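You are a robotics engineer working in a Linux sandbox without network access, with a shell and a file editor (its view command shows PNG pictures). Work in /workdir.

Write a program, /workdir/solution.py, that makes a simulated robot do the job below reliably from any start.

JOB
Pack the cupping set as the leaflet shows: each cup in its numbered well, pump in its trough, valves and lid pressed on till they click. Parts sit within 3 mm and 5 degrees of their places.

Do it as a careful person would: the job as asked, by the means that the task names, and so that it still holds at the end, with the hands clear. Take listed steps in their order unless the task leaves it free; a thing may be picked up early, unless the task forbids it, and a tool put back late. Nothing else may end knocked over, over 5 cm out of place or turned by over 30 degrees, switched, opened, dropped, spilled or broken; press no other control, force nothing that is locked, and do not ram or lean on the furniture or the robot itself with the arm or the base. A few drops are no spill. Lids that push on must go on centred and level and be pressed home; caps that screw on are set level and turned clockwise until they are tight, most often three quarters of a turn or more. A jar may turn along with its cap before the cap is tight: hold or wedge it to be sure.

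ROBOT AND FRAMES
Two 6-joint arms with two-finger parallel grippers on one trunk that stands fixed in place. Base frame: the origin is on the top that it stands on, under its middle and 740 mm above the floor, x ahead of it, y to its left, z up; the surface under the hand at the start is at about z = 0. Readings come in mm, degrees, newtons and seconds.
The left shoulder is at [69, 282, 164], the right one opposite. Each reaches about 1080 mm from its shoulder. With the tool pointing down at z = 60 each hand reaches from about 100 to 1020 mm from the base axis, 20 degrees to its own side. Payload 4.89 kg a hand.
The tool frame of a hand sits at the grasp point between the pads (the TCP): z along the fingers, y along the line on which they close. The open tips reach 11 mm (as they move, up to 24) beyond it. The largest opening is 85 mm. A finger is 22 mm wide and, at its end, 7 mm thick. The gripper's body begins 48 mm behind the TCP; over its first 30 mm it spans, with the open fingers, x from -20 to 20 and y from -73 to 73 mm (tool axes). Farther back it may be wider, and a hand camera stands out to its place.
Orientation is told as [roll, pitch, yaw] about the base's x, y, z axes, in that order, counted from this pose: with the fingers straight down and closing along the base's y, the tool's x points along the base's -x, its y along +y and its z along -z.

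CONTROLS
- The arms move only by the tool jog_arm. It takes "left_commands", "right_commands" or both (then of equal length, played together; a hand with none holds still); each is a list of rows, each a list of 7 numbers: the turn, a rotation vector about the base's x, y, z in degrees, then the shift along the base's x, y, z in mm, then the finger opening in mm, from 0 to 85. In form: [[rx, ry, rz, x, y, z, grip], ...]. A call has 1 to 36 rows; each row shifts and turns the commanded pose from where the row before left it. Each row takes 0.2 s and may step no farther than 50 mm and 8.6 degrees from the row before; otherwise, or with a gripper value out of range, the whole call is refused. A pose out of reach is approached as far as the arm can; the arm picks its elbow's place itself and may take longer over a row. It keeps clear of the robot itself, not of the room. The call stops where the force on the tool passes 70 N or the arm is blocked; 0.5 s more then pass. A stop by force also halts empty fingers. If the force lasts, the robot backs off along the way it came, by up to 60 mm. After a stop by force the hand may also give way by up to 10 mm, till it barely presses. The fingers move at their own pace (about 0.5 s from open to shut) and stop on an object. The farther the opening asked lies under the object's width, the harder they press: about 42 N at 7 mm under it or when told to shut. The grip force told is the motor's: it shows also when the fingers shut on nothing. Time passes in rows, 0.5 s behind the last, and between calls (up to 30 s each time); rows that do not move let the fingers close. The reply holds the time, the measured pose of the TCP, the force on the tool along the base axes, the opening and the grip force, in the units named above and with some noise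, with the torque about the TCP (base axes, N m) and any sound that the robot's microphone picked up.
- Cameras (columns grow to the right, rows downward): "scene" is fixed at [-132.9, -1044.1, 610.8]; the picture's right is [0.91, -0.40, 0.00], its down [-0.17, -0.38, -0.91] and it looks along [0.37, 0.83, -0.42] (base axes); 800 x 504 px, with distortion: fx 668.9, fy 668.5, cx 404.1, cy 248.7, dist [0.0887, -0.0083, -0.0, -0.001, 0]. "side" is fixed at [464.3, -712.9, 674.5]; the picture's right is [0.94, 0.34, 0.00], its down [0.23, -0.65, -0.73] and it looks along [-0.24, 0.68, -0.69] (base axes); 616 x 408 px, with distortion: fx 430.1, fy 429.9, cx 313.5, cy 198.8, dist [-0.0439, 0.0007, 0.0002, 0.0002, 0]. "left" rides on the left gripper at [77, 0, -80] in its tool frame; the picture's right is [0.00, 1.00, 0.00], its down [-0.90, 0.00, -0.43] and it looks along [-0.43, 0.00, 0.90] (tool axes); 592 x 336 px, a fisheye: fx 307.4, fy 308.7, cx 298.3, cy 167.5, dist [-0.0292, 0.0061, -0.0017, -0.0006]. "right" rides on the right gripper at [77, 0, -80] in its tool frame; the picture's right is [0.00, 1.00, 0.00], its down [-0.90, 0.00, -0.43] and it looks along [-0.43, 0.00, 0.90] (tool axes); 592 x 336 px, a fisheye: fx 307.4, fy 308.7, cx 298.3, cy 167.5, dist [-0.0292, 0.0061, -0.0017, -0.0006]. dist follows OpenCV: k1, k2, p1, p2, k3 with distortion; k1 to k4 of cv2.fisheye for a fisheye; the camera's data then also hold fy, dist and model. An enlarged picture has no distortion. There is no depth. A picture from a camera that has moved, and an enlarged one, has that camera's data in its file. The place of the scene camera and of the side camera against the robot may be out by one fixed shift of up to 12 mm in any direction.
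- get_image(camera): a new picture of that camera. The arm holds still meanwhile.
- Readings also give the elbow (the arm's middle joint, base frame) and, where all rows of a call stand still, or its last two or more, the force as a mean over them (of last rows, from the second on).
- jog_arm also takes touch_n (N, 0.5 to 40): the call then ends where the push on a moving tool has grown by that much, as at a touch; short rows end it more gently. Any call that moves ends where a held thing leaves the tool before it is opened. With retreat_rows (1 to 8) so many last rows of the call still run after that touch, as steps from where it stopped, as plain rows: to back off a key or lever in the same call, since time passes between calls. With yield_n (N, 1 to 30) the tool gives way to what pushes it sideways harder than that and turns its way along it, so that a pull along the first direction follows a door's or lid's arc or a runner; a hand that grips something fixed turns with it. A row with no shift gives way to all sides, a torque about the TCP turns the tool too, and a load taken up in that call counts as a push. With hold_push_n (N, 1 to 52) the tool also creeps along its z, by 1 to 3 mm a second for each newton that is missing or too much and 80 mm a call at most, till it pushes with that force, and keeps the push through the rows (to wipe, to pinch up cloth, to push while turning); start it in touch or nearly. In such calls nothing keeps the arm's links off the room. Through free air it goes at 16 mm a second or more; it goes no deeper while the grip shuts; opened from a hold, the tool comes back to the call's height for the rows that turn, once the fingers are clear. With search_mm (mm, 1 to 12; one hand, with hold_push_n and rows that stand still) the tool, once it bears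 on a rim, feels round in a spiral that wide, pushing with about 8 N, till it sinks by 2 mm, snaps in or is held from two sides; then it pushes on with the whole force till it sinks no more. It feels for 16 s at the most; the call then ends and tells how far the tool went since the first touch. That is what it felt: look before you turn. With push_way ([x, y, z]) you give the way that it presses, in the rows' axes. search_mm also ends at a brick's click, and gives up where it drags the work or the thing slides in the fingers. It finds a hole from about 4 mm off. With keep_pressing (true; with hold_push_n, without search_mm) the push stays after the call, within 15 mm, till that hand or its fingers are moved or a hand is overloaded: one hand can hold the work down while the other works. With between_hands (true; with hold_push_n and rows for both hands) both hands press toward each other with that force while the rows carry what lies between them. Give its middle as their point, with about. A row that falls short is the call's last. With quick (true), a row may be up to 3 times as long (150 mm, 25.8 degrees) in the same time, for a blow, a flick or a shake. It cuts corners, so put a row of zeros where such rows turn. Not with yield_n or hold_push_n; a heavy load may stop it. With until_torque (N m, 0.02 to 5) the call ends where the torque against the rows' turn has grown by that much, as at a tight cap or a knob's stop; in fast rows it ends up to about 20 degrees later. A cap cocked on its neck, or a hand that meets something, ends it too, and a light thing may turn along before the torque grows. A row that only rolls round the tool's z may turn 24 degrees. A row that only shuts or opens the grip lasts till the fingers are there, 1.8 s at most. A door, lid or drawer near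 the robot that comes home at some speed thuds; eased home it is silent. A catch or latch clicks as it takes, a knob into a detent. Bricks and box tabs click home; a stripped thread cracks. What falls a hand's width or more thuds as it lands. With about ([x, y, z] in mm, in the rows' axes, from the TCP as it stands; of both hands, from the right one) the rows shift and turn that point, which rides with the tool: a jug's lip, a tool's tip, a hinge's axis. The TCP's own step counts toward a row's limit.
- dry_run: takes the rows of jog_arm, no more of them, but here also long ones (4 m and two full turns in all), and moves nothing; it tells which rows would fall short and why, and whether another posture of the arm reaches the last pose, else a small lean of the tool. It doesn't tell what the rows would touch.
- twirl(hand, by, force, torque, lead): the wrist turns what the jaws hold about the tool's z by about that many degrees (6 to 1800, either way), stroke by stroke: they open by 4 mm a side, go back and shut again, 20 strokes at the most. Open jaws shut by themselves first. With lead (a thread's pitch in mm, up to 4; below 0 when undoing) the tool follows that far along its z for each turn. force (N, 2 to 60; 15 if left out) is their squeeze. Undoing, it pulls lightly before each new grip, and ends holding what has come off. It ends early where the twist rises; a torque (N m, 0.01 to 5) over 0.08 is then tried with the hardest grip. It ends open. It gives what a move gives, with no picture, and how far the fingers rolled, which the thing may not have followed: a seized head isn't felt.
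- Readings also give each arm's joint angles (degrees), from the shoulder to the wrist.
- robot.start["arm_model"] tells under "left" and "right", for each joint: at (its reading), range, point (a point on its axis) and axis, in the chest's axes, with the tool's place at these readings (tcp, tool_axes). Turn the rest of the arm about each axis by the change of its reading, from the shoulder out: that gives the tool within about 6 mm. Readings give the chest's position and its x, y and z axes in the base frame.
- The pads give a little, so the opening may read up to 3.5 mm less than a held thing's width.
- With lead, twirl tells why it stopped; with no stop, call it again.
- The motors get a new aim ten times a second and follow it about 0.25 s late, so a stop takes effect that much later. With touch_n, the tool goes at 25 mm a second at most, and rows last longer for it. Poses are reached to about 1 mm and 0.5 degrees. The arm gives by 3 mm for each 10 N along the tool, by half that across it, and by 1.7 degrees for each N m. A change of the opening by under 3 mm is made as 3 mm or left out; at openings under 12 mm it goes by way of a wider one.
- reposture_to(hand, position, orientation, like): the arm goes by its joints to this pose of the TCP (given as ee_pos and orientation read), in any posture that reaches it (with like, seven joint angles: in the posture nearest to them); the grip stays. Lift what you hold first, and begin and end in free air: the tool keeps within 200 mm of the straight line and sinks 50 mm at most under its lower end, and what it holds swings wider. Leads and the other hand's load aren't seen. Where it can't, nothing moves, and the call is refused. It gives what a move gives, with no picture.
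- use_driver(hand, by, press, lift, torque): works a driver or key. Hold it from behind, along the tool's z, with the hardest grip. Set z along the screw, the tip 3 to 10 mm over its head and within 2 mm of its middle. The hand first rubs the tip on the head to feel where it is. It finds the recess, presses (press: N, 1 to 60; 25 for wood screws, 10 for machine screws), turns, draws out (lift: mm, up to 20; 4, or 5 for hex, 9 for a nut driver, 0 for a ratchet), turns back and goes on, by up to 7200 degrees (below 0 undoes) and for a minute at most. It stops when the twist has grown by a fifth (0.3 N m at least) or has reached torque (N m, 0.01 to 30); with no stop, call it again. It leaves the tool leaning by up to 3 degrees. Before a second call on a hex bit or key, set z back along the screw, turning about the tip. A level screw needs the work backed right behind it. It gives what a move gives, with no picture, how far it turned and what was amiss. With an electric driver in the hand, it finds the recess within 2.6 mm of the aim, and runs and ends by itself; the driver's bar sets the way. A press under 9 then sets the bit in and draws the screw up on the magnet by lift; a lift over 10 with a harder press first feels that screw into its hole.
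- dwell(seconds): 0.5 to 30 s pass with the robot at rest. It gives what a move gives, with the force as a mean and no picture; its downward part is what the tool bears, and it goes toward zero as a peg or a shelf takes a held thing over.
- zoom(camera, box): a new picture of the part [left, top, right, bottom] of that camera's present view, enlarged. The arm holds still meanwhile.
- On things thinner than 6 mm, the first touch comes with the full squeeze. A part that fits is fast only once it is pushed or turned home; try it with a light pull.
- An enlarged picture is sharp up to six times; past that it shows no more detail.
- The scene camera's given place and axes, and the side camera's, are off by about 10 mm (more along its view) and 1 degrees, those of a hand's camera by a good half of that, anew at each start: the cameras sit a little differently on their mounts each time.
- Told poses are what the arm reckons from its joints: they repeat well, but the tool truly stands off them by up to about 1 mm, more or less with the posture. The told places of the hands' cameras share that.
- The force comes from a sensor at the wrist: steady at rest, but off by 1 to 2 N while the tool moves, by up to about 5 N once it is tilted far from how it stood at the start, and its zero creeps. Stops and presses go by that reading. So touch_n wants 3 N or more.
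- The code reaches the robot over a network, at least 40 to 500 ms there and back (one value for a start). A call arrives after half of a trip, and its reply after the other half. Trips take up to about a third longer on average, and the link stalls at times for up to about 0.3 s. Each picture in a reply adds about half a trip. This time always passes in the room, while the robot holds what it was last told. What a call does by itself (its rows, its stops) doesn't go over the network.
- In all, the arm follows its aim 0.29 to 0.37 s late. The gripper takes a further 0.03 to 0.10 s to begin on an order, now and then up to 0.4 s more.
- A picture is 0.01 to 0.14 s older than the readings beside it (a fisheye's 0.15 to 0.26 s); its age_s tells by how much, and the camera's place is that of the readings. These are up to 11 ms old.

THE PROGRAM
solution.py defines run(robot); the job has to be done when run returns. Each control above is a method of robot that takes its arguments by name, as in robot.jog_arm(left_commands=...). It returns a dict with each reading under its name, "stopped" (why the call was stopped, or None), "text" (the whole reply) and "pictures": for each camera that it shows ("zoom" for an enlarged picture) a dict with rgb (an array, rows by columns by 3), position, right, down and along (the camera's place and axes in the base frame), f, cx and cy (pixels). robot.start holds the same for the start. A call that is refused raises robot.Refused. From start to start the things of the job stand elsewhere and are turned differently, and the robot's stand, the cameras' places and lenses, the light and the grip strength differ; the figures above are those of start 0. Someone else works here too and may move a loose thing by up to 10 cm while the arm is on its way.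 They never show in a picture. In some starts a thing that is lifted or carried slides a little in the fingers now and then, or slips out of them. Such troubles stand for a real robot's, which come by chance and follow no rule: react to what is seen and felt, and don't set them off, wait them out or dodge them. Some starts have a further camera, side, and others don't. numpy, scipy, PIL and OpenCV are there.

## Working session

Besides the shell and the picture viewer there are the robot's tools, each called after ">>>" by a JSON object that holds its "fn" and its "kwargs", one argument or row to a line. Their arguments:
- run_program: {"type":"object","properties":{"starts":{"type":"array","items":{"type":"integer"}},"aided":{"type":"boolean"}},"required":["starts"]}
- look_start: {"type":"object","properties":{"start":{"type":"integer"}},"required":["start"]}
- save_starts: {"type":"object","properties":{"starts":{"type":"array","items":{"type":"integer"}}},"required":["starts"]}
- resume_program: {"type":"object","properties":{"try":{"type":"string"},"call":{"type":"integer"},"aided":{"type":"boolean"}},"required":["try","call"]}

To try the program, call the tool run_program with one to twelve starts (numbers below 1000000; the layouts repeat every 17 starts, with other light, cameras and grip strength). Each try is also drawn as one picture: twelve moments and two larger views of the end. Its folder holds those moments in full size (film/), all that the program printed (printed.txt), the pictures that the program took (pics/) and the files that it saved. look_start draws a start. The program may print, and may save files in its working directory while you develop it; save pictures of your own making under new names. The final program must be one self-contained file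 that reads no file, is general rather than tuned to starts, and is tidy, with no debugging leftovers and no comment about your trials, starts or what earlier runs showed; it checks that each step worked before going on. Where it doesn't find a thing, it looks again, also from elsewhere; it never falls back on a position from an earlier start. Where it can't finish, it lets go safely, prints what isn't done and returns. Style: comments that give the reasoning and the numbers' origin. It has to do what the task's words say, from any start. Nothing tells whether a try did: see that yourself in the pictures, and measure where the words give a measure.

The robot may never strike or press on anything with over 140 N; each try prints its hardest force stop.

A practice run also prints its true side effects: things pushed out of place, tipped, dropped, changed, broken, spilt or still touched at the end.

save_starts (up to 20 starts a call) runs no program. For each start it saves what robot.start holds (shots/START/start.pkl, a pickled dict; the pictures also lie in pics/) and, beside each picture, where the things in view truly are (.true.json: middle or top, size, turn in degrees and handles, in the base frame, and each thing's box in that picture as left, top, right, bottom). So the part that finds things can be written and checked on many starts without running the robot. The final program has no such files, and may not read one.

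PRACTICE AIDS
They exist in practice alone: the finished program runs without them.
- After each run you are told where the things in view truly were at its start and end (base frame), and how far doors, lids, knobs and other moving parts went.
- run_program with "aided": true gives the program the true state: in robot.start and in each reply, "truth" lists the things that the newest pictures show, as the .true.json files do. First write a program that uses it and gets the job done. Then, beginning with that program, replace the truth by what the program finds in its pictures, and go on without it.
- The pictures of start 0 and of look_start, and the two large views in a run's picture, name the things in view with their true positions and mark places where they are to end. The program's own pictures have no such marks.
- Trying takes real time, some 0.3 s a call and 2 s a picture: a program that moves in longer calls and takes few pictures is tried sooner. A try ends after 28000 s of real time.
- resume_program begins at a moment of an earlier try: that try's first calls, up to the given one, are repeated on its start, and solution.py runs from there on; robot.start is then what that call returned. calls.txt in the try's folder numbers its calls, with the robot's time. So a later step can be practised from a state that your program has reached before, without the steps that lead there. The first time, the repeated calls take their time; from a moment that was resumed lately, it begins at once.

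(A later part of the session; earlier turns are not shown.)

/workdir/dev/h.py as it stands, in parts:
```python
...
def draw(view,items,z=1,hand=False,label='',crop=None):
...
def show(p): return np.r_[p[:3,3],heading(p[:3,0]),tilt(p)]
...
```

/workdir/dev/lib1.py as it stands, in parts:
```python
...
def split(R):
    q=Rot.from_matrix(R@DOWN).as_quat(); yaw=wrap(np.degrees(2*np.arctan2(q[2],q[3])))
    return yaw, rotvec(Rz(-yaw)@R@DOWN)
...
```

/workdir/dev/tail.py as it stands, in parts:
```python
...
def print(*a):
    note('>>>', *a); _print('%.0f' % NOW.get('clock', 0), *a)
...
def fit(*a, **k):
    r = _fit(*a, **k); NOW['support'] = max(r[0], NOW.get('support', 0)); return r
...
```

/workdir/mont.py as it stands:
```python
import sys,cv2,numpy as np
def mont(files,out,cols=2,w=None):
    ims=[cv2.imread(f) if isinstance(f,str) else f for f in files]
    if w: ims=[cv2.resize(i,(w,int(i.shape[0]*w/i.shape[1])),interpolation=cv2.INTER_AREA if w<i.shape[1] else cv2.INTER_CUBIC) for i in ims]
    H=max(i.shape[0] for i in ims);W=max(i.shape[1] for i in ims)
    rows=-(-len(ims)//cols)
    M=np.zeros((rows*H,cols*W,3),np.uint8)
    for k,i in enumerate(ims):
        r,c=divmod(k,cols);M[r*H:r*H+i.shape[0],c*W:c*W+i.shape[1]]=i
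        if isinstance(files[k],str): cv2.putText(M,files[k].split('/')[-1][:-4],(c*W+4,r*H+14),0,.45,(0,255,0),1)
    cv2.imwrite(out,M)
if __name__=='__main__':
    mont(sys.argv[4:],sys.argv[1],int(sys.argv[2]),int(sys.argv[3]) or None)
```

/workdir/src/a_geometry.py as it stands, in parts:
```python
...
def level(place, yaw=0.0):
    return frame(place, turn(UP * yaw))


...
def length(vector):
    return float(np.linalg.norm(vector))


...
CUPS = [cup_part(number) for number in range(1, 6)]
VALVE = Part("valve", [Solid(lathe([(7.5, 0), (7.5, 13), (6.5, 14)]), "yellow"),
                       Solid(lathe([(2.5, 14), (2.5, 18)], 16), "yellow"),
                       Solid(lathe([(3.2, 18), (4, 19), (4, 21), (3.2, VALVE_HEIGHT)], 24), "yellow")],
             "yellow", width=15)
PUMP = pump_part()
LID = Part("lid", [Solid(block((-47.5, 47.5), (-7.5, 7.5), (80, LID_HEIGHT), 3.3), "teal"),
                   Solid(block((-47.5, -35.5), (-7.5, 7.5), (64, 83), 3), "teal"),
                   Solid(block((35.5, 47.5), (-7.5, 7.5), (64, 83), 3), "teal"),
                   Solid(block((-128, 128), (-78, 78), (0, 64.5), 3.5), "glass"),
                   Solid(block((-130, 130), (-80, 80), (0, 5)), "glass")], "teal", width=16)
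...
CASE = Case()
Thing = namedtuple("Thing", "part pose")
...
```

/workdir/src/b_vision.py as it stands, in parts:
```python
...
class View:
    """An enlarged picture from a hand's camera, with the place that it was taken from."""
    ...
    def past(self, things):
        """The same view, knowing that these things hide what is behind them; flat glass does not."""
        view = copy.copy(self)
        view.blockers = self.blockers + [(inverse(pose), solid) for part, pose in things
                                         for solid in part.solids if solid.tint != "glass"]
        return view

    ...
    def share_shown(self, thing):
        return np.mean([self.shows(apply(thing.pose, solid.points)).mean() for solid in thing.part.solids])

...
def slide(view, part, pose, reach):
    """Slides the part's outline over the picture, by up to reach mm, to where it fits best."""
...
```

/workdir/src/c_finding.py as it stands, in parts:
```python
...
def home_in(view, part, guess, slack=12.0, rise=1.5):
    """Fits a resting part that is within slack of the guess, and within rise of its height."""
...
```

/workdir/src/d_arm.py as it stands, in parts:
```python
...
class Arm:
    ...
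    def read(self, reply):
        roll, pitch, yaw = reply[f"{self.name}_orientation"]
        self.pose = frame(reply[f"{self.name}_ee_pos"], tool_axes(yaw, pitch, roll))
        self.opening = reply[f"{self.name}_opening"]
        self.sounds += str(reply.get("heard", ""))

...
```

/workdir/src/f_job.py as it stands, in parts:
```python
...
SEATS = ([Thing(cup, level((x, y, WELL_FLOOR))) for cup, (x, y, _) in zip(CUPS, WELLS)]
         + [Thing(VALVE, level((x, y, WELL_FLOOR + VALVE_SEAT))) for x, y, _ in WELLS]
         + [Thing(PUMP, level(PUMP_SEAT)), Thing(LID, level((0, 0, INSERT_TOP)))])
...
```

>>> {"fn": "run_program", "kwargs": {
  "starts": [0],
  "aided": true
}}

```text
start 0: the program ran to its end; ended at 709 s after 407 calls; force stops 0; side effects: none; picture: runs/016_start0/film.png
truly, at the start (base frame, mm): cupping case middle [282.0, 50.0, 17.0], turned -27.0 degrees; largest suction cup middle [387.0, -381.0, 36.0], turned -107.0 degrees; large suction cup middle [433.0, -228.0, 36.0], turned -107.0 degrees; middle suction cup middle [316.0, -323.0, 36.0], turned -107.0 degrees; small suction cup middle [415.0, -306.0, 36.0], turned -107.0 degrees; smallest suction cup middle [349.0, -229.0, 36.0], turned -107.0 degrees; hand suction pump middle [273.0, 325.0, 18.0], turned 73.0 degrees; yellow valve middle [264.0, -165.0, 15.0], turned 73.0 degrees; yellow valve middle [251.0, -209.0, 15.0], turned 73.0 degrees; yellow valve middle [238.0, -253.0, 15.0], turned 73.0 degrees; yellow valve middle [225.0, -297.0, 15.0], turned 73.0 degrees; yellow valve middle [211.0, -341.0, 15.0], turned 73.0 degrees; cupping case lid middle [421.0, 365.0, 62.0], turned -92.0 degrees; cupping set leaflet middle [635.0, 40.0, 133.0],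 turned -90.0 degrees; black cupping tray middle [319.0, -277.0, 6.0], turned -107.0 degrees; black pump tray middle [367.0, 366.0, 7.0], turned -92.0 degrees
truly, at the end (base frame, mm): cupping case middle [282.0, 50.0, 17.0], turned -27.0 degrees; largest suction cup middle [219.0, 122.0, 38.0], turned -109.0 degrees; large suction cup middle [281.0, 92.0, 38.0], turned -101.0 degrees; middle suction cup middle [337.0, 63.0, 38.0], turned -104.0 degrees; small suction cup middle [387.0, 38.0, 38.0], turned -147.0 degrees; smallest suction cup middle [355.0, -26.0, 38.0], turned -104.0 degrees; hand suction pump middle [273.0, 325.0, 18.0], turned 73.0 degrees; yellow valve middle [219.0, 122.0, 73.0], turned 79.0 degrees; yellow valve middle [281.0, 92.0, 73.0], turned 74.0 degrees; yellow valve middle [337.0, 63.0, 73.0], turned 69.0 degrees; yellow valve middle [387.0, 38.0, 73.0], turned 76.0 degrees; yellow valve middle [355.0, -26.0, 73.0], turned 81.0 degrees; cupping case lid middle [421.0, 365.0, 62.0], turned -92.0 degrees; yellow t-shirt middle [293.0, -571.0, 32.0], its own corners (two of the hem, then the upper outer ends) [[214.0, -575.0, 1.0], [286.0, -567.0, 1.0], [342.0, -669.0, 1.0], [238.0, -494.0, 1.0]], the middle of its top edge [377.0, -594.0, 5.0], 20% lying open; black pump tray middle [367.0, 366.0, 7.0], turned -92.0 degrees; cupping set leaflet middle [635.0, 40.0, 133.0], turned -90.0 degrees
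63 the fingers did not close on the cup 1; trying again
625 the case is not where it was; trying again
642 the case is not where it was; trying again
658 the case is not where it was; trying again
675 the case is not where it was; trying again
692 the case is not where it was; trying again
708 the case is not where it was; trying again
708 Not finished (a step failed again and again). Still to pack: pump, lid.
```

```bash
cd /workdir; cat $(ls -d runs/* | tail -1)/events.txt | cut -c1-200 | head -170
```

```text
   7.7 pic 0 #5 find_case/overlook [309.6   9.5 329.5  90.1   0.2]
  11.8 pic 1 #8 calibrate_camera/overlook [263.7   6.8 270.6  62.3   0.1]
  14.9 pic 2 #11 calibrate_camera/overlook [280.6  38.6 169.8  62.3   0.1]
  19.9 pic 3 #14 calibrate_camera/overlook [298.5  44.3 170.  152.3   0.2]
  29.2 pic 4 #17 calibrate_camera/overlook [ 309.3   93.3  270.  -117.5    0. ]
  32.4 pic 5 #20 calibrate_camera/overlook [ 292.5   61.8  170.1 -117.5    0. ]
  37.3 pic 6 #23 calibrate_camera/overlook [266.3  60.9 199.7 -27.7   0.1]
  37.3    calibrate_camera [-0.12, -2.32, -8.25, -0.68, -0.03, -0.82] [282.4  50.2   0.  -26.9   0. ] err [0.4 0.2 0. ] yaw -26.9/-27 tilt 0.0/0
  44.5 pic 7 #26 search/overlook [ 369.8 -350.3  329.5  134.9    0.3]
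  44.5    see_loose [('valve', 211, -341, 14), ('valve', 224, -297, 14), ('valve', 237, -253, 14), ('valve', 250, -208, 14), ('valve', 264, -164, 14), ('cup 5', 349, -230, 35), ('cup 1', 388, -382, 36
  49.9 pic 8 #30 pack/pick [ 387.5 -382.1  165.1  137.     0.1]
  49.9    see_loose [('valve', 209, -340, 14), ('valve', 223, -296, 14), ('valve', 263, -163, 14), ('valve', 237, -252, 14), ('valve', 250, -208, 14), ('cup 2', 433, -228, 36), ('cup 3', 316, -324, 36
  63.3 >>> the fingers did not close on the cup 1; trying again
  68.3 pic 9 #39 search/overlook [ 369.7 -350.2  330.   134.8    0.2]
  68.3    see_loose [('valve', 211, -341, 14), ('valve', 224, -297, 14), ('valve', 237, -253, 14), ('valve', 250, -208, 14), ('valve', 264, -164, 14), ('cup 3', 315, -325, 35), ('cup 2', 433, -228, 35
  73.7 pic 10 #43 pack/pick [ 370.3 -349.1  164.   136.4    0.2]
  73.7    see_loose [('valve', 223, -296, 14), ('valve', 237, -252, 14), ('valve', 264, -163, 14), ('valve', 250, -208, 14), ('cup 2', 433, -228, 36), ('cup 1', 371, -348, 38), ('cup 4', 415, -306, 36
  81.2 pic 11 #47 pack/pick [ 370.8 -347.9  167.1   21.1    0.1]
  81.2    see_loose [('valve', 237, -252, 14), ('cup 5', 350, -229, 36), ('cup 1', 371, -348, 34), ('cup 3', 315, -324, 34), ('cup 4', 415, -307, 36), ('valve', 223, -296, 14), ('valve', 264, -163, 14
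  94.6    grasp cup 1 open 58.0 err [-0.4 -0.8 -2.2] yaw 5.6/-105 tilt 0.0/0
  99.1 pic 12 #56 pack/insert [219.7 122.1 169.5  18.    0.1]
  99.1    see_load s0.63 [ 0.1  0.1 47.3] pitch 0.9 err [-0.8  0.   1.2] yaw 3.1/-108 tilt 0.8/0
  99.1    see_case s0.98 [282.5  50.5   0.  -26.9   0. ] err [0.5 0.5 0. ] yaw -26.9/-27 tilt 0.0/0
 106.3 pic 13 #60 pack/insert [221.1 122.6  87.3  18.1   1.1]
 106.3    see_load s0.62 [-0.6  0.  47.7] pitch 1.2 err [-0.1 -0.6  0.6] yaw 3.1/-108 tilt 0.0/1
 106.3    see_case s0.98 [282.5  50.2   0.  -26.9   0. ] err [0.5 0.2 0. ] yaw -26.9/-27 tilt 0.0/0
 122.6    settle [ 0.5 -0.3 -0.2] [ 0.1 -0.1 -0.3]
 125.7    feel_to touch z 7.4
 131.3 pic 14 #71 persist/pack [220.8 122.3 165.5  17.8   1.1]
 131.3    see_case s0.99 [282.4  50.2   0.  -26.9   0. ] err [0.4 0.2 0. ] yaw -26.9/-27 tilt 0.0/0
 131.3    sits s0.85 True
 136.9 pic 15 #75 pack/pick [ 433.2 -228.1  167.1   16.4    0.2]
 136.9    see_loose [('cup 2', 433, -228, 37), ('cup 4', 415, -306, 37), ('cup 5', 349, -229, 37), ('valve', 237, -252, 14), ('cup 3', 315, -324, 34), ('valve', 223, -296, 14), ('valve', 264, -163, 14
 150.0    grasp cup 2 open 51.6 err [-0.4 -0.2  1.4] yaw -2.6/-107 tilt 0.2/0
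 153.9 pic 16 #84 pack/insert [281.2  90.7 172.1  18.    0.2]
 153.9    see_load s0.68 [-0.7 -0.1 53.4] pitch 0.5 err [-0.4 -0.2  0.7] yaw 3.0/-101 tilt 0.0/0
 153.9    see_case s0.98 [282.7  50.2   0.  -26.9   0. ] err [0.7 0.2 0. ] yaw -26.9/-27 tilt 0.0/0
 161.0 pic 17 #88 pack/insert [281.4  91.1  93.8  18.    0.2]
 161.0    see_load s0.76 [-0.8 -0.  53.4] pitch 0.5 err [-0.2 -0.8  1.4] yaw 3.0/-101 tilt 0.7/0
 161.0    see_case s0.94 [282.6  50.2   0.  -26.9   0. ] err [ 0.6  0.2 -0. ] yaw -26.9/-27 tilt 0.0/0
 177.3    settle [-0.4  0.6  0.1] [ 0.3 -0.  -0.1]
 180.4    feel_to touch z 7.0
 185.8 pic 18 #99 persist/pack [281.7  90.8 165.2  18.1   0.4]
 185.8    see_case s0.99 [282.7  50.2   0.  -26.9   0. ] err [ 0.7  0.2 -0. ] yaw -26.9/-27 tilt 0.0/0
 185.8    sits s0.82 True
 191.2 pic 19 #103 pack/pick [ 314.4 -323.7  164.7   18.1    0. ]
 191.2    see_loose [('valve', 211, -341, 14), ('valve', 251, -208, 14), ('valve', 264, -164, 14), ('valve', 238, -252, 14), ('valve', 224, -297, 14), ('cup 4', 415, -306, 36), ('cup 3', 315, -323, 34
 204.7    grasp cup 3 open 46.0 err [-0.6 -0.2 -2.3] yaw 0.1/-107 tilt 0.1/0
 208.8 pic 20 #112 pack/insert [338.1  62.4 170.8  18.    0.1]
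 208.8    see_load s0.76 [-0.   0.  49.3] pitch 0.4 err [-0.1  0.4  0.5] yaw 3.1/-104 tilt 0.8/0
 208.8    see_case s0.96 [282.4  50.5   0.  -26.8   0. ] err [0.4 0.5 0. ] yaw -26.8/-27 tilt 0.0/0
 216.1 pic 21 #116 pack/insert [337.9  62.7  89.3  18.1   0.1]
 216.1    see_load s0.66 [-0.   0.1 48.9] pitch 0.7 err [-0.4 -0.4  1.4] yaw 3.1/-104 tilt 1.1/0
 216.1    see_case s0.96 [282.8  50.2   0.  -26.8   0. ] err [0.8 0.2 0. ] yaw -26.8/-27 tilt 0.0/0
 221.8    settle [-0.  -0.2 -0. ] [-0.   0.  -0.1]
 224.8    feel_to touch z 7.8
 230.2 pic 22 #123 persist/pack [338.7  62.5 165.5  18.1   0.7]
 230.2    see_case s1.00 [282.5  50.2   0.  -26.9   0. ] err [0.5 0.2 0. ] yaw -26.9/-27 tilt 0.0/0
 230.2    sits s0.83 True
 235.6 pic 23 #127 pack/pick [ 414.  -306.1  168.1   15.7    0.2]
 235.6    see_loose [('cup 4', 414, -306, 37), ('cup 5', 349, -229, 36), ('valve', 211, -341, 14), ('valve', 251, -208, 14), ('valve', 264, -164, 14), ('valve', 238, -252, 14), ('valve', 224, -297, 14
 248.7    grasp cup 4 open 39.6 err [-0.7 -0.2  1. ] yaw -1.8/-107 tilt 0.2/0
 252.6 pic 24 #136 pack/insert [387.4  37.4 172.5 -27.    0.3]
 252.6    see_load s0.70 [-0.3  0.  54.1] pitch 0.5 err [-0.6  0.4  1.4] yaw -42.0/-147 tilt 1.1/0
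 252.6    see_case s0.95 [282.6  50.3   0.  -26.9   0. ] err [0.6 0.3 0. ] yaw -26.9/-27 tilt 0.0/0
 259.7 pic 25 #140 pack/insert [387.7  37.6  94.3 -27.    0.6]
 259.7    see_load s0.77 [-0.5 -0.  54.2] pitch 0.5 err [-0.3 -0.2  1.1] yaw -42.0/-147 tilt 1.5/0
 259.7    see_case s0.98 [282.7  50.3   0.  -26.9   0. ] err [ 0.7  0.3 -0. ] yaw -26.9/-27 tilt 0.0/0
 265.4    settle [-0.1 -0.   0.2] [0.2 0.  0.3]
 268.5    feel_to touch z 6.9
 274.0 pic 26 #147 persist/pack [386.4  37.2 165.1 -26.6   0.7]
 274.0    see_case s0.97 [282.5  50.1   0.  -26.9   0. ] err [0.5 0.1 0. ] yaw -26.9/-27 tilt 0.0/0
 274.0    sits s0.58 True
 278.8 pic 27 #151 pack/pick [ 348.7 -229.3  168.5  -28.2    0.3]
 278.8    see_loose [('valve', 251, -209, 14), ('valve', 224, -298, 14), ('valve', 264, -165, 14), ('valve', 237, -253, 14), ('cup 5', 349, -229, 36), ('valve', 211, -341, 14)]
 292.0    grasp cup 5 open 33.1 err [-0.1  0.   0.2] yaw 0.4/-107 tilt 0.0/0
 295.3 pic 28 #160 pack/insert [354.6 -26.9 173.7 -27.2   0.4]
 295.3    see_load s0.75 [-0.3  0.1 54.5] pitch -0.0 err [-0.  -0.1  0.2] yaw 2.8/-104 tilt 0.6/0
 295.3    see_case s0.96 [282.7  50.5   0.  -26.9   0. ] err [0.7 0.5 0. ] yaw -26.9/-27 tilt 0.0/0
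 302.4 pic 29 #164 pack/insert [354.2 -26.3  94.6 -27.2   0.4]
 302.4    see_load s0.77 [-0.4  0.1 54.7] pitch 0.0 err [-0.3 -0.5  1. ] yaw 2.8/-104 tilt 0.7/0
 302.4    see_case s0.95 [282.8  50.4   0.  -26.9   0. ] err [0.8 0.4 0. ] yaw -26.9/-27 tilt 0.0/0
 308.1    settle [-0.   0.1  0.1] [-0.  -0.2 -0.2]
 311.4    feel_to touch z 6.7
 317.0 pic 30 #171 persist/pack [354.  -26.7 164.9 -27.1   0.2]
 317.0    see_case s0.98 [282.6  50.2   0.  -26.9   0. ] err [0.6 0.2 0. ] yaw -26.9/-27 tilt 0.0/0
 317.0    sits s0.90 True
 321.5 pic 31 #175 pack/pick [ 263.6 -164.6  139.9  -29.8    0.1]
 321.5    see_loose [('valve', 225, -298, 14), ('valve', 238, -254, 14), ('valve', 251, -210, 14), ('valve', 264, -165, 14), ('valve', 211, -341, 14)]
 334.9    grasp valve open 14.8 err [ 0.4 -0.4 -1.1] yaw -0.3/73 tilt 0.0/0
 338.7 pic 32 #184 pack/insert [220.2 122.1 145.5 -26.9   0.4]
 338.7    see_load s0.92 [-1.   0.1 28. ] pitch -3.0 err [ 1.7 -0.6 -1.5] yaw 3.2/81 tilt 2.8/0
 338.7    see_case s0.97 [282.4  50.1   0.  -26.9   0. ] err [0.4 0.1 0. ] yaw -26.9/-27 tilt 0.0/0
 343.9 pic 33 #188 pack/insert [217.9 123.2 115.5 -26.9   2.8]
 343.9    see_load s0.90 [-1.   0.1 28.2] pitch -4.4 err [ 2.4 -0.9 -2.6] yaw 3.2/81 tilt 2.1/3
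 343.9    see_nipple s0.78 [0.8 0.1 0. ]
 347.0    settle [-0.2 -0.2 -0.6] [-0.1  0.1  0.2]
 349.4    feel_to touch z 61.9
 359.3    feel_to touch z 85.0
 364.5 #198 jog_arm None snap
 369.7 pic 34 #202 persist/pack [221.  122.  165.1 -27.1   0.2]
 369.7    see_case s0.98 [282.5  50.1   0.  -26.9   0. ] err [ 0.5  0.1 -0. ] yaw -26.9/-27 tilt 0.0/0
 369.7    sits s1.00 True
 374.9 pic 35 #206 pack/pick [ 250.7 -209.2  140.9  -29.3    0. ]
 374.9    see_loose [('valve', 225, -298, 14), ('valve', 211, -342, 14), ('valve', 238, -253, 14), ('valve', 251, -209, 14)]
 387.9    grasp valve open 14.8 err [ 0.5 -0.2 -1.2] yaw 0.1/73 tilt 0.0/0
 391.6 pic 36 #215 pack/insert [281.4  91.1 146.7 -26.9   0.4]
 391.6    see_load s0.81 [-0.9  0.  28.1] pitch -2.2 err [ 1.6 -0.6 -1.4] yaw 3.1/76 tilt 2.3/0
 391.6    see_case s0.86 [282.5  50.1   0.  -26.9   0. ] err [0.5 0.1 0. ] yaw -26.9/-27 tilt 0.0/0
 396.8 pic 37 #219 pack/insert [280.   91.6 115.8 -26.9   2.3]
 396.8    see_load s0.90 [-0.5  0.  27.6] pitch -3.3 err [ 1.6 -1.2 -0.8] yaw 3.1/76 tilt 1.3/2
 396.8    see_nipple s0.69 [0.  0.8 0. ]
 412.9    settle [-0.2  0.   0.2] [-0.   0.2  0. ]
 415.2    feel_to touch z 62.3
 425.1    feel_to touch z 85.0
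 427.7 #233 jog_arm None snap
 432.9 pic 38 #237 persist/pack [281.4  91.5 164.9 -26.8   0.5]
 432.9    see_case s0.89 [282.3  50.    0.  -26.9   0. ] err [0.3 0.  0. ] yaw -26.9/-27 tilt 0.0/0
 432.9    sits s0.94 True
 438.1 pic 39 #241 pack/pick [ 242.6 -252.6  141.6    0.6   10.2]
 438.1    see_loose [('valve', 212, -342, 13), ('valve', 238, -253, 14), ('valve', 225, -297, 14)]
 451.0    grasp valve open 14.8 err [-0.1 -0.1 -1.1] yaw -0.1/73 tilt 0.0/0
 454.9 pic 40 #250 pack/insert [342.   62.5 147.3   3.   10.6]
 454.9    see_load s0.77 [-2.8  0.1 31.7] pitch 8.9 err [ 2.3  0.5 -4.4] yaw 3.0/76 tilt 2.0/1
 454.9    see_case s0.97 [282.4  50.3   0.  -26.8   0. ] err [ 0.4  0.3 -0. ] yaw -26.8/-27 tilt 0.0/0
 460.1 pic 41 #254 pack/insert [339.8  63.1 119.7   3.    9.3]
 460.1    see_load s0.92 [-3.1  0.2 32.3] pitch 7.4 err [ 2.   0.3 -4.7] yaw 3.0/76 tilt 2.3/1
 460.1    see_nipple s0.82 [1.1 0.1 0. ]
 463.1    settle [ 0.1  0.1 -0.3] [ 0.1 -0.2  0. ]
 465.3    feel_to touch z 65.2
 475.2    feel_to touch z 85.0
 477.8 #263 jog_arm None snap
 483.0 pic 42 #267 persist/pack [339.   63.2 164.6   3.1   0.4]
 483.0    see_case s0.99 [282.5  50.3   0.  -26.9   0. ] err [0.5 0.3 0. ] yaw -26.9/-27 tilt 0.0/0
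 483.0    sits s1.00 True
 488.2 pic 43 #271 pack/pick [ 233.2 -297.   141.1   -0.5   20. ]
 488.2    see_loose [('valve', 225, -297, 14), ('valve', 212, -341, 14)]
 501.1    grasp valve open 14.8 err [-0.1 -0.3 -1.2] yaw 0.0/73 tilt 0.0/0
 505.2 pic 44 #280 pack/insert [395.6  38.  147.9   3.   19.8]
 505.2    see_load s0.90 [-3.1  0.2 32. ] pitch 22.5 err [ 0.2 -0.4 -3.2] yaw 3.2/76 tilt 2.7/0
 505.2    see_case s0.96 [282.5  50.3   0.  -26.9   0. ] err [0.5 0.3 0. ] yaw -26.9/-27 tilt 0.0/0
 510.3 pic 45 #284 pack/insert [396.6  37.7 118.8   3.1  22.2]
 510.3    see_load s0.88 [-3.1  0.2 32.2] pitch 18.3 err [ 1.1  0.3 -4.2] yaw 3.2/76 tilt 4.1/2
 510.3    see_nipple s1.00 [0.  0.1 0. ]
 523.9    settle [ 0.1  0.1 -0.7] [ 0.  -0.1 -0. ]
 526.3    feel_to touch z 59.8
 536.6    feel_to touch z 84.9
 539.2 #297 jog_arm None snap
 544.4 pic 46 #301 persist/pack [387.3  37.5 165.1   2.6   0.1]
 544.4    see_case s0.98 [282.8  50.4   0.  -26.9   0. ] err [0.8 0.4 0. ] yaw -26.9/-27 tilt 0.0/0
 544.4    sits s1.00 True
 549.9 pic 47 #305 pack/pick [ 219.2 -338.1  141.3   14.8   19.9]
 549.9    see_loose [('valve', 212, -341, 14)]
 562.8    grasp valve open 14.8 err [ 0.8 -0.1 -1.3] yaw 0.5/73 tilt 0.0/0
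 566.8 pic 48 #314 pack/insert [362.8 -23.4 146.7  18.2  19.8]
 566.8    see_load s0.62 [-3.1  0.1 31.4] pitch 21.8 err [ 1.1  0.2 -2.9] yaw 3.3/79 tilt 2.0/0
 566.8    see_case s0.92 [282.6  50.3   0.  -26.9   0. ] err [ 0.6  0.3 -0. ] yaw -26.9/-27 tilt 0.0/0
 572.0 pic 49 #318 pack/insert [362.7 -23.5 118.7  18.3  21.7]
 572.0    see_load s0.63 [-1.7  0.3 28.8] pitch 25.6 err [-0.7 -0.3 -0.7] yaw 3.3/79 tilt 4.1/2
 572.0    see_nipple s1.00 [-0.1  0.2  0. ]
 577.9    settle [0.1 0.1 0.1] [ 0.  -0.   0.1]
 580.2    feel_to touch z 63.2
 590.7    feel_to touch z 84.9
 593.3 #328 jog_arm None snap
 598.5 pic 50 #332 persist/pack [354.5 -26.  165.4  18.1   0.3]
 598.5    see_case s0.94 [282.6  50.5   0.  -26.9   0. ] err [ 0.6  0.5 -0. ] yaw -26.9/-27 tilt 0.0/0
 598.5    sits s1.00 True
 609.9 pic 51 #338 calibrate_camera/overlook [238.6  71.8 269.9 -26.6   0.2]
 613.1 pic 52 #341 calibrate_camera/overlook [270.5  55.8 170.1 -27.1   0.1]
 618.2 pic 53 #344 calibrate_camera/overlook [276.9  38.5 170.3  63.    0.2]
```

```bash
cd /workdir; cat >> dev/h.py <<'E'
for f in sorted(glob.glob('/workdir/src/[d-f]_*.py')): exec(compile(open(f).read(),f,'exec'))
PARTS={p.name:p for p in CUPS+[VALVE,PUMP,LID,CASE]}
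TRUE={'cup 1': 'largest suction cup', 'cup 2': 'large suction cup', 'cup 3': 'middle suction cup', 'cup 4': 'small suction cup', 'cup 5': 'smallest suction cup','valve': 'yellow valve', 'pump': 'hand suction pump', 'lid': 'cupping case lid', 'case': 'cupping case'}
class E(dict):
    __getattr__=dict.get
    def view(s,mount=None):
        p=dict(s['pic']); p['rgb']=cv2.imread(s.file)[:,:,::-1].copy()
        return View(p,s.mp,s.open,s.mount if mount is None else mount)
    def contents(s): return [Thing(p,s.case@q) for p,q in SEATS[:s.packed]]
    def true(s,part,near=None):
        T=[t for t in s.truth or [] if t['name']==TRUE[part.name]]
        return min(T,key=lambda t:0 if near is None else length(np.array(t['centre'])-near)) if T else None
def new(r):
    d=glob.glob('/workdir/runs/%s_*'%r)[0]; L=[E(e) for e in pickle.load(open(d+'/log.pkl','rb'))]
    F=sorted(glob.glob(d+'/pics/*_zoom.png'),key=lambda f:int(f.split('/')[-1].split('_')[0]))
    for e,f in zip(L,F[len(F)-len(L):]): e['file']=f
    return L
E
cat > dev/t10.py <<'E'
exec(open('/workdir/dev/h.py').read())
L=new('016'); ims=[]
for i in (33,37,41,45,49):
    e=L[i]; v=e.view(); p=v.tool@e.load[1]; s,q=fit([v],VALVE,p,[3,.2,3,.2,3,.2],axes=v.tool[:3,:3])
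    ims.append(draw(v,[(VALVE,q)],z=2,crop=20,label='%d'%i))
e=L[53]; v=e.view().past(e.contents()); s,q=home_in(v,CASE,e.case,25,10); print(s,show(q),show(slide(v,CASE,e.case,25)[1])); ims.append(draw(v,[(CASE,q)]))
mont(ims,'view/a.png',3,560)
E
python dev/t10.py; sed -n '171,182p' runs/016*/events.txt | cut -c1-150
```

```text
0.359375 [296.84  45.56   0.8  -26.99   0.11] [297.88  44.89   0.   -26.89   0.  ]
 624.8 pic 54 #347 find_case/overlook [282.7 120.8 330.1 -89.9   0.3]
 624.8 >>> the case is not where it was; trying again
 629.0 pic 55 #350 calibrate_camera/overlook [ 292.9   92.8  270.1 -116.8    0.1]
 632.2 pic 56 #353 calibrate_camera/overlook [ 276.7   60.5  170.3 -116.8    0.1]
 637.4 pic 57 #356 calibrate_camera/overlook [259.8  54.7 169.9 -26.8   0.2]
 641.6 pic 58 #359 find_case/overlook [271.1 119.7 330.1 -90.    0.1]
 641.6 >>> the case is not where it was; trying again
 645.7 pic 59 #362 calibrate_camera/overlook [ 293.7   92.5  270.  -116.8    0.3]
 649.0 pic 60 #365 calibrate_camera/overlook [ 277.1   60.5  170.1 -116.8    0.2]
 654.0 pic 61 #368 calibrate_camera/overlook [259.7  54.4 169.7 -26.9   0.2]
 658.2 pic 62 #371 find_case/overlook [271.  119.1 330.3 -89.9   0.2]
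 658.2 >>> the case is not where it was; trying again
```

View /workdir/view/a.png

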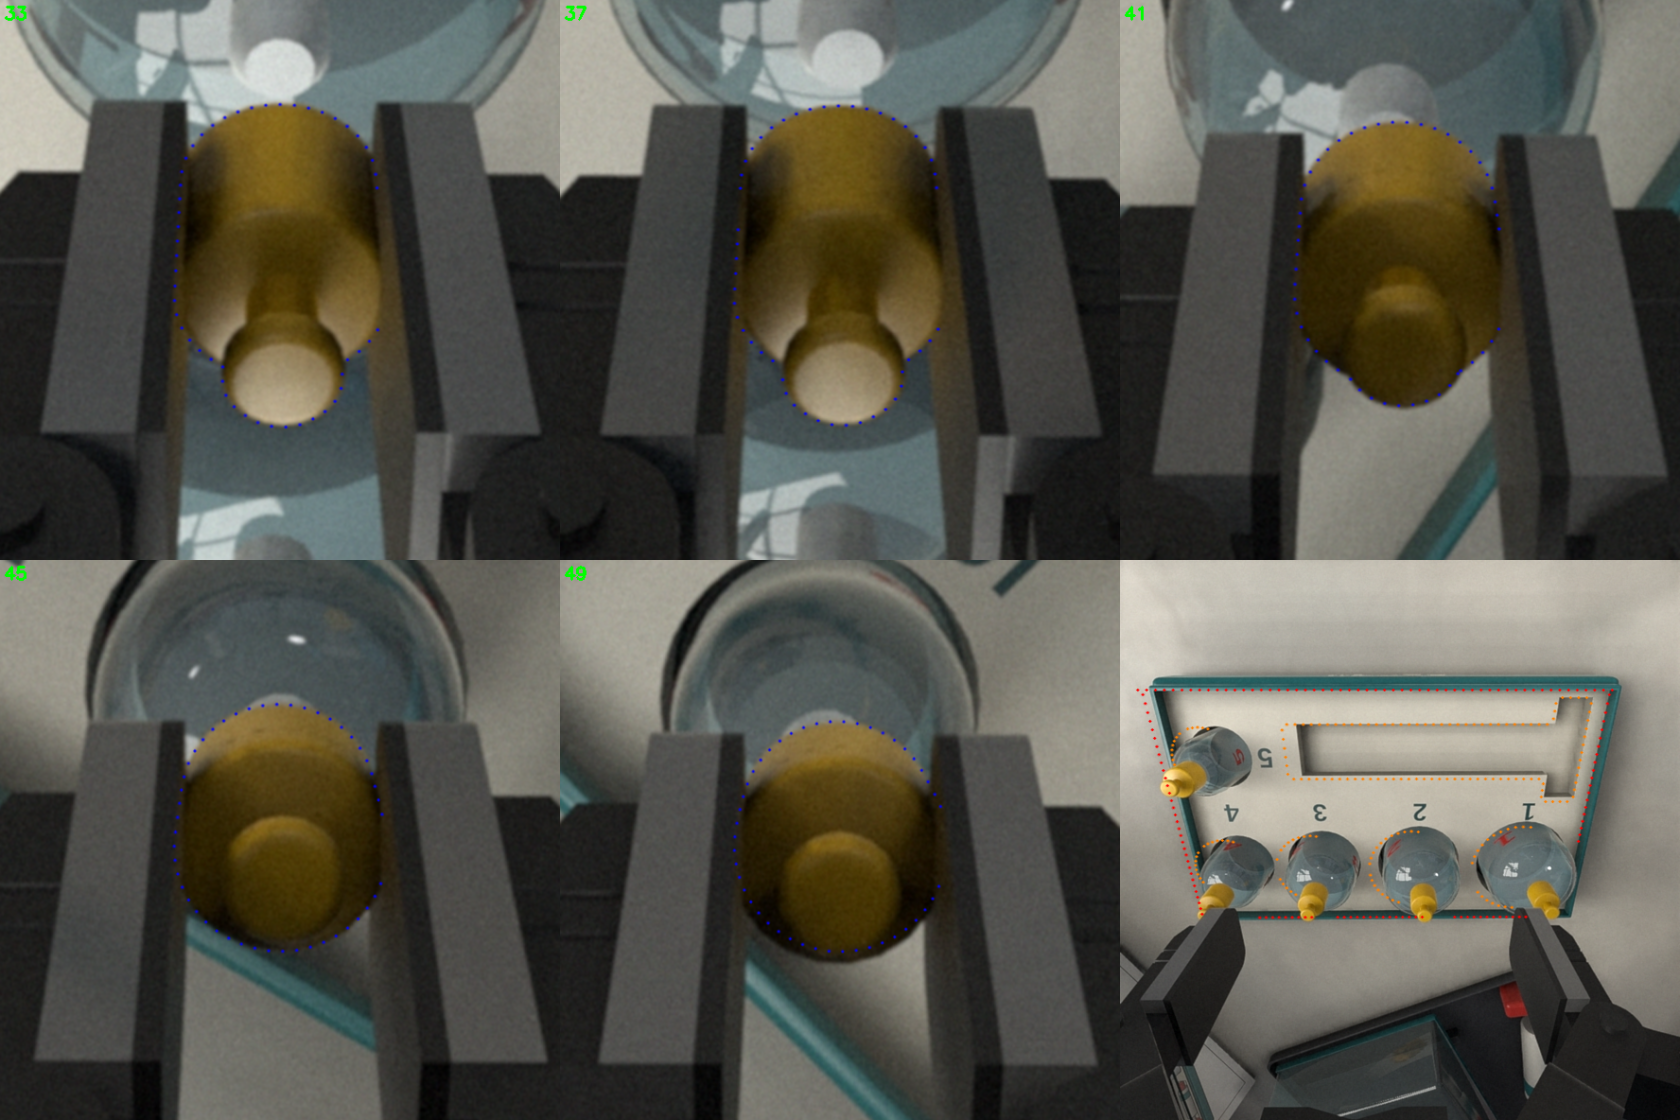

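```bash
cd /workdir; cat > dev/t11.py <<'E'
exec(open('/workdir/dev/h.py').read())
L=new('016')
for part in [VALVE]+CUPS:
  o=[]
  for i,e in enumerate(L):
    if e.tag in('pack/pick','search/overlook'):
        v=e.view()
        for t in e.truth:
            if t['name']==TRUE[part.name] and t['foot_top_z'][0]==4:
                p=level([*t['centre'][:2],4])
                if v.share_shown(Thing(part,p))>.9:
                    s,q=fit([v],part,p,[10,10,10,.1,.1,.1]); o.append((length(v.eye-p[:3,3]),q[2,3]-4,s))
  o=np.array(o); print(part.name,len(o),'dist',o[:,0].mean().round(),'dz',o[:,1].round(1),'s',o[:,2].min().round(2),o[:,2].mean().round(2))
E
python dev/t11.py
```

```text
valve 42 dist 335.0 dz [-2.2 -4.5 -3.5 -3.3 -2.3 -1.6 -2.1 -2.4 -1.8 -3.2 -2.8 -3.8 -4.  -3.2 -2.  -2.  -2.7 -1.1 -2.4 -3.5 -1.6 -4.2 -4.1 -0.9 -4.1 -2.3 -4.2 -2.4 -1.4 -0.6 -1.  -0.7 -2.
 -2.2 -1.8 -1.9 -6.7 -3.7 -5.2 -6.4 -1.1 -9.2] s 0.62 0.94
cup 1 5 dist 324.0 dz [4.7 3.2 5.6 3.4 0.7] s 0.59 0.69
cup 2 5 dist 357.0 dz [7.  0.6 8.1 0.3 2.9] s 0.74 0.79
cup 3 6 dist 329.0 dz [5.2 1.8 3.4 2.1 4.4 3.7] s 0.58 0.66
cup 4 8 dist 314.0 dz [5.3 1.1 3.1 1.7 4.3 2.2 1.4 3. ] s 0.52 0.67
cup 5 6 dist 332.0 dz [9.9 6.3 1.7 7.7 4.1 3.4] s 0.55 0.69
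```

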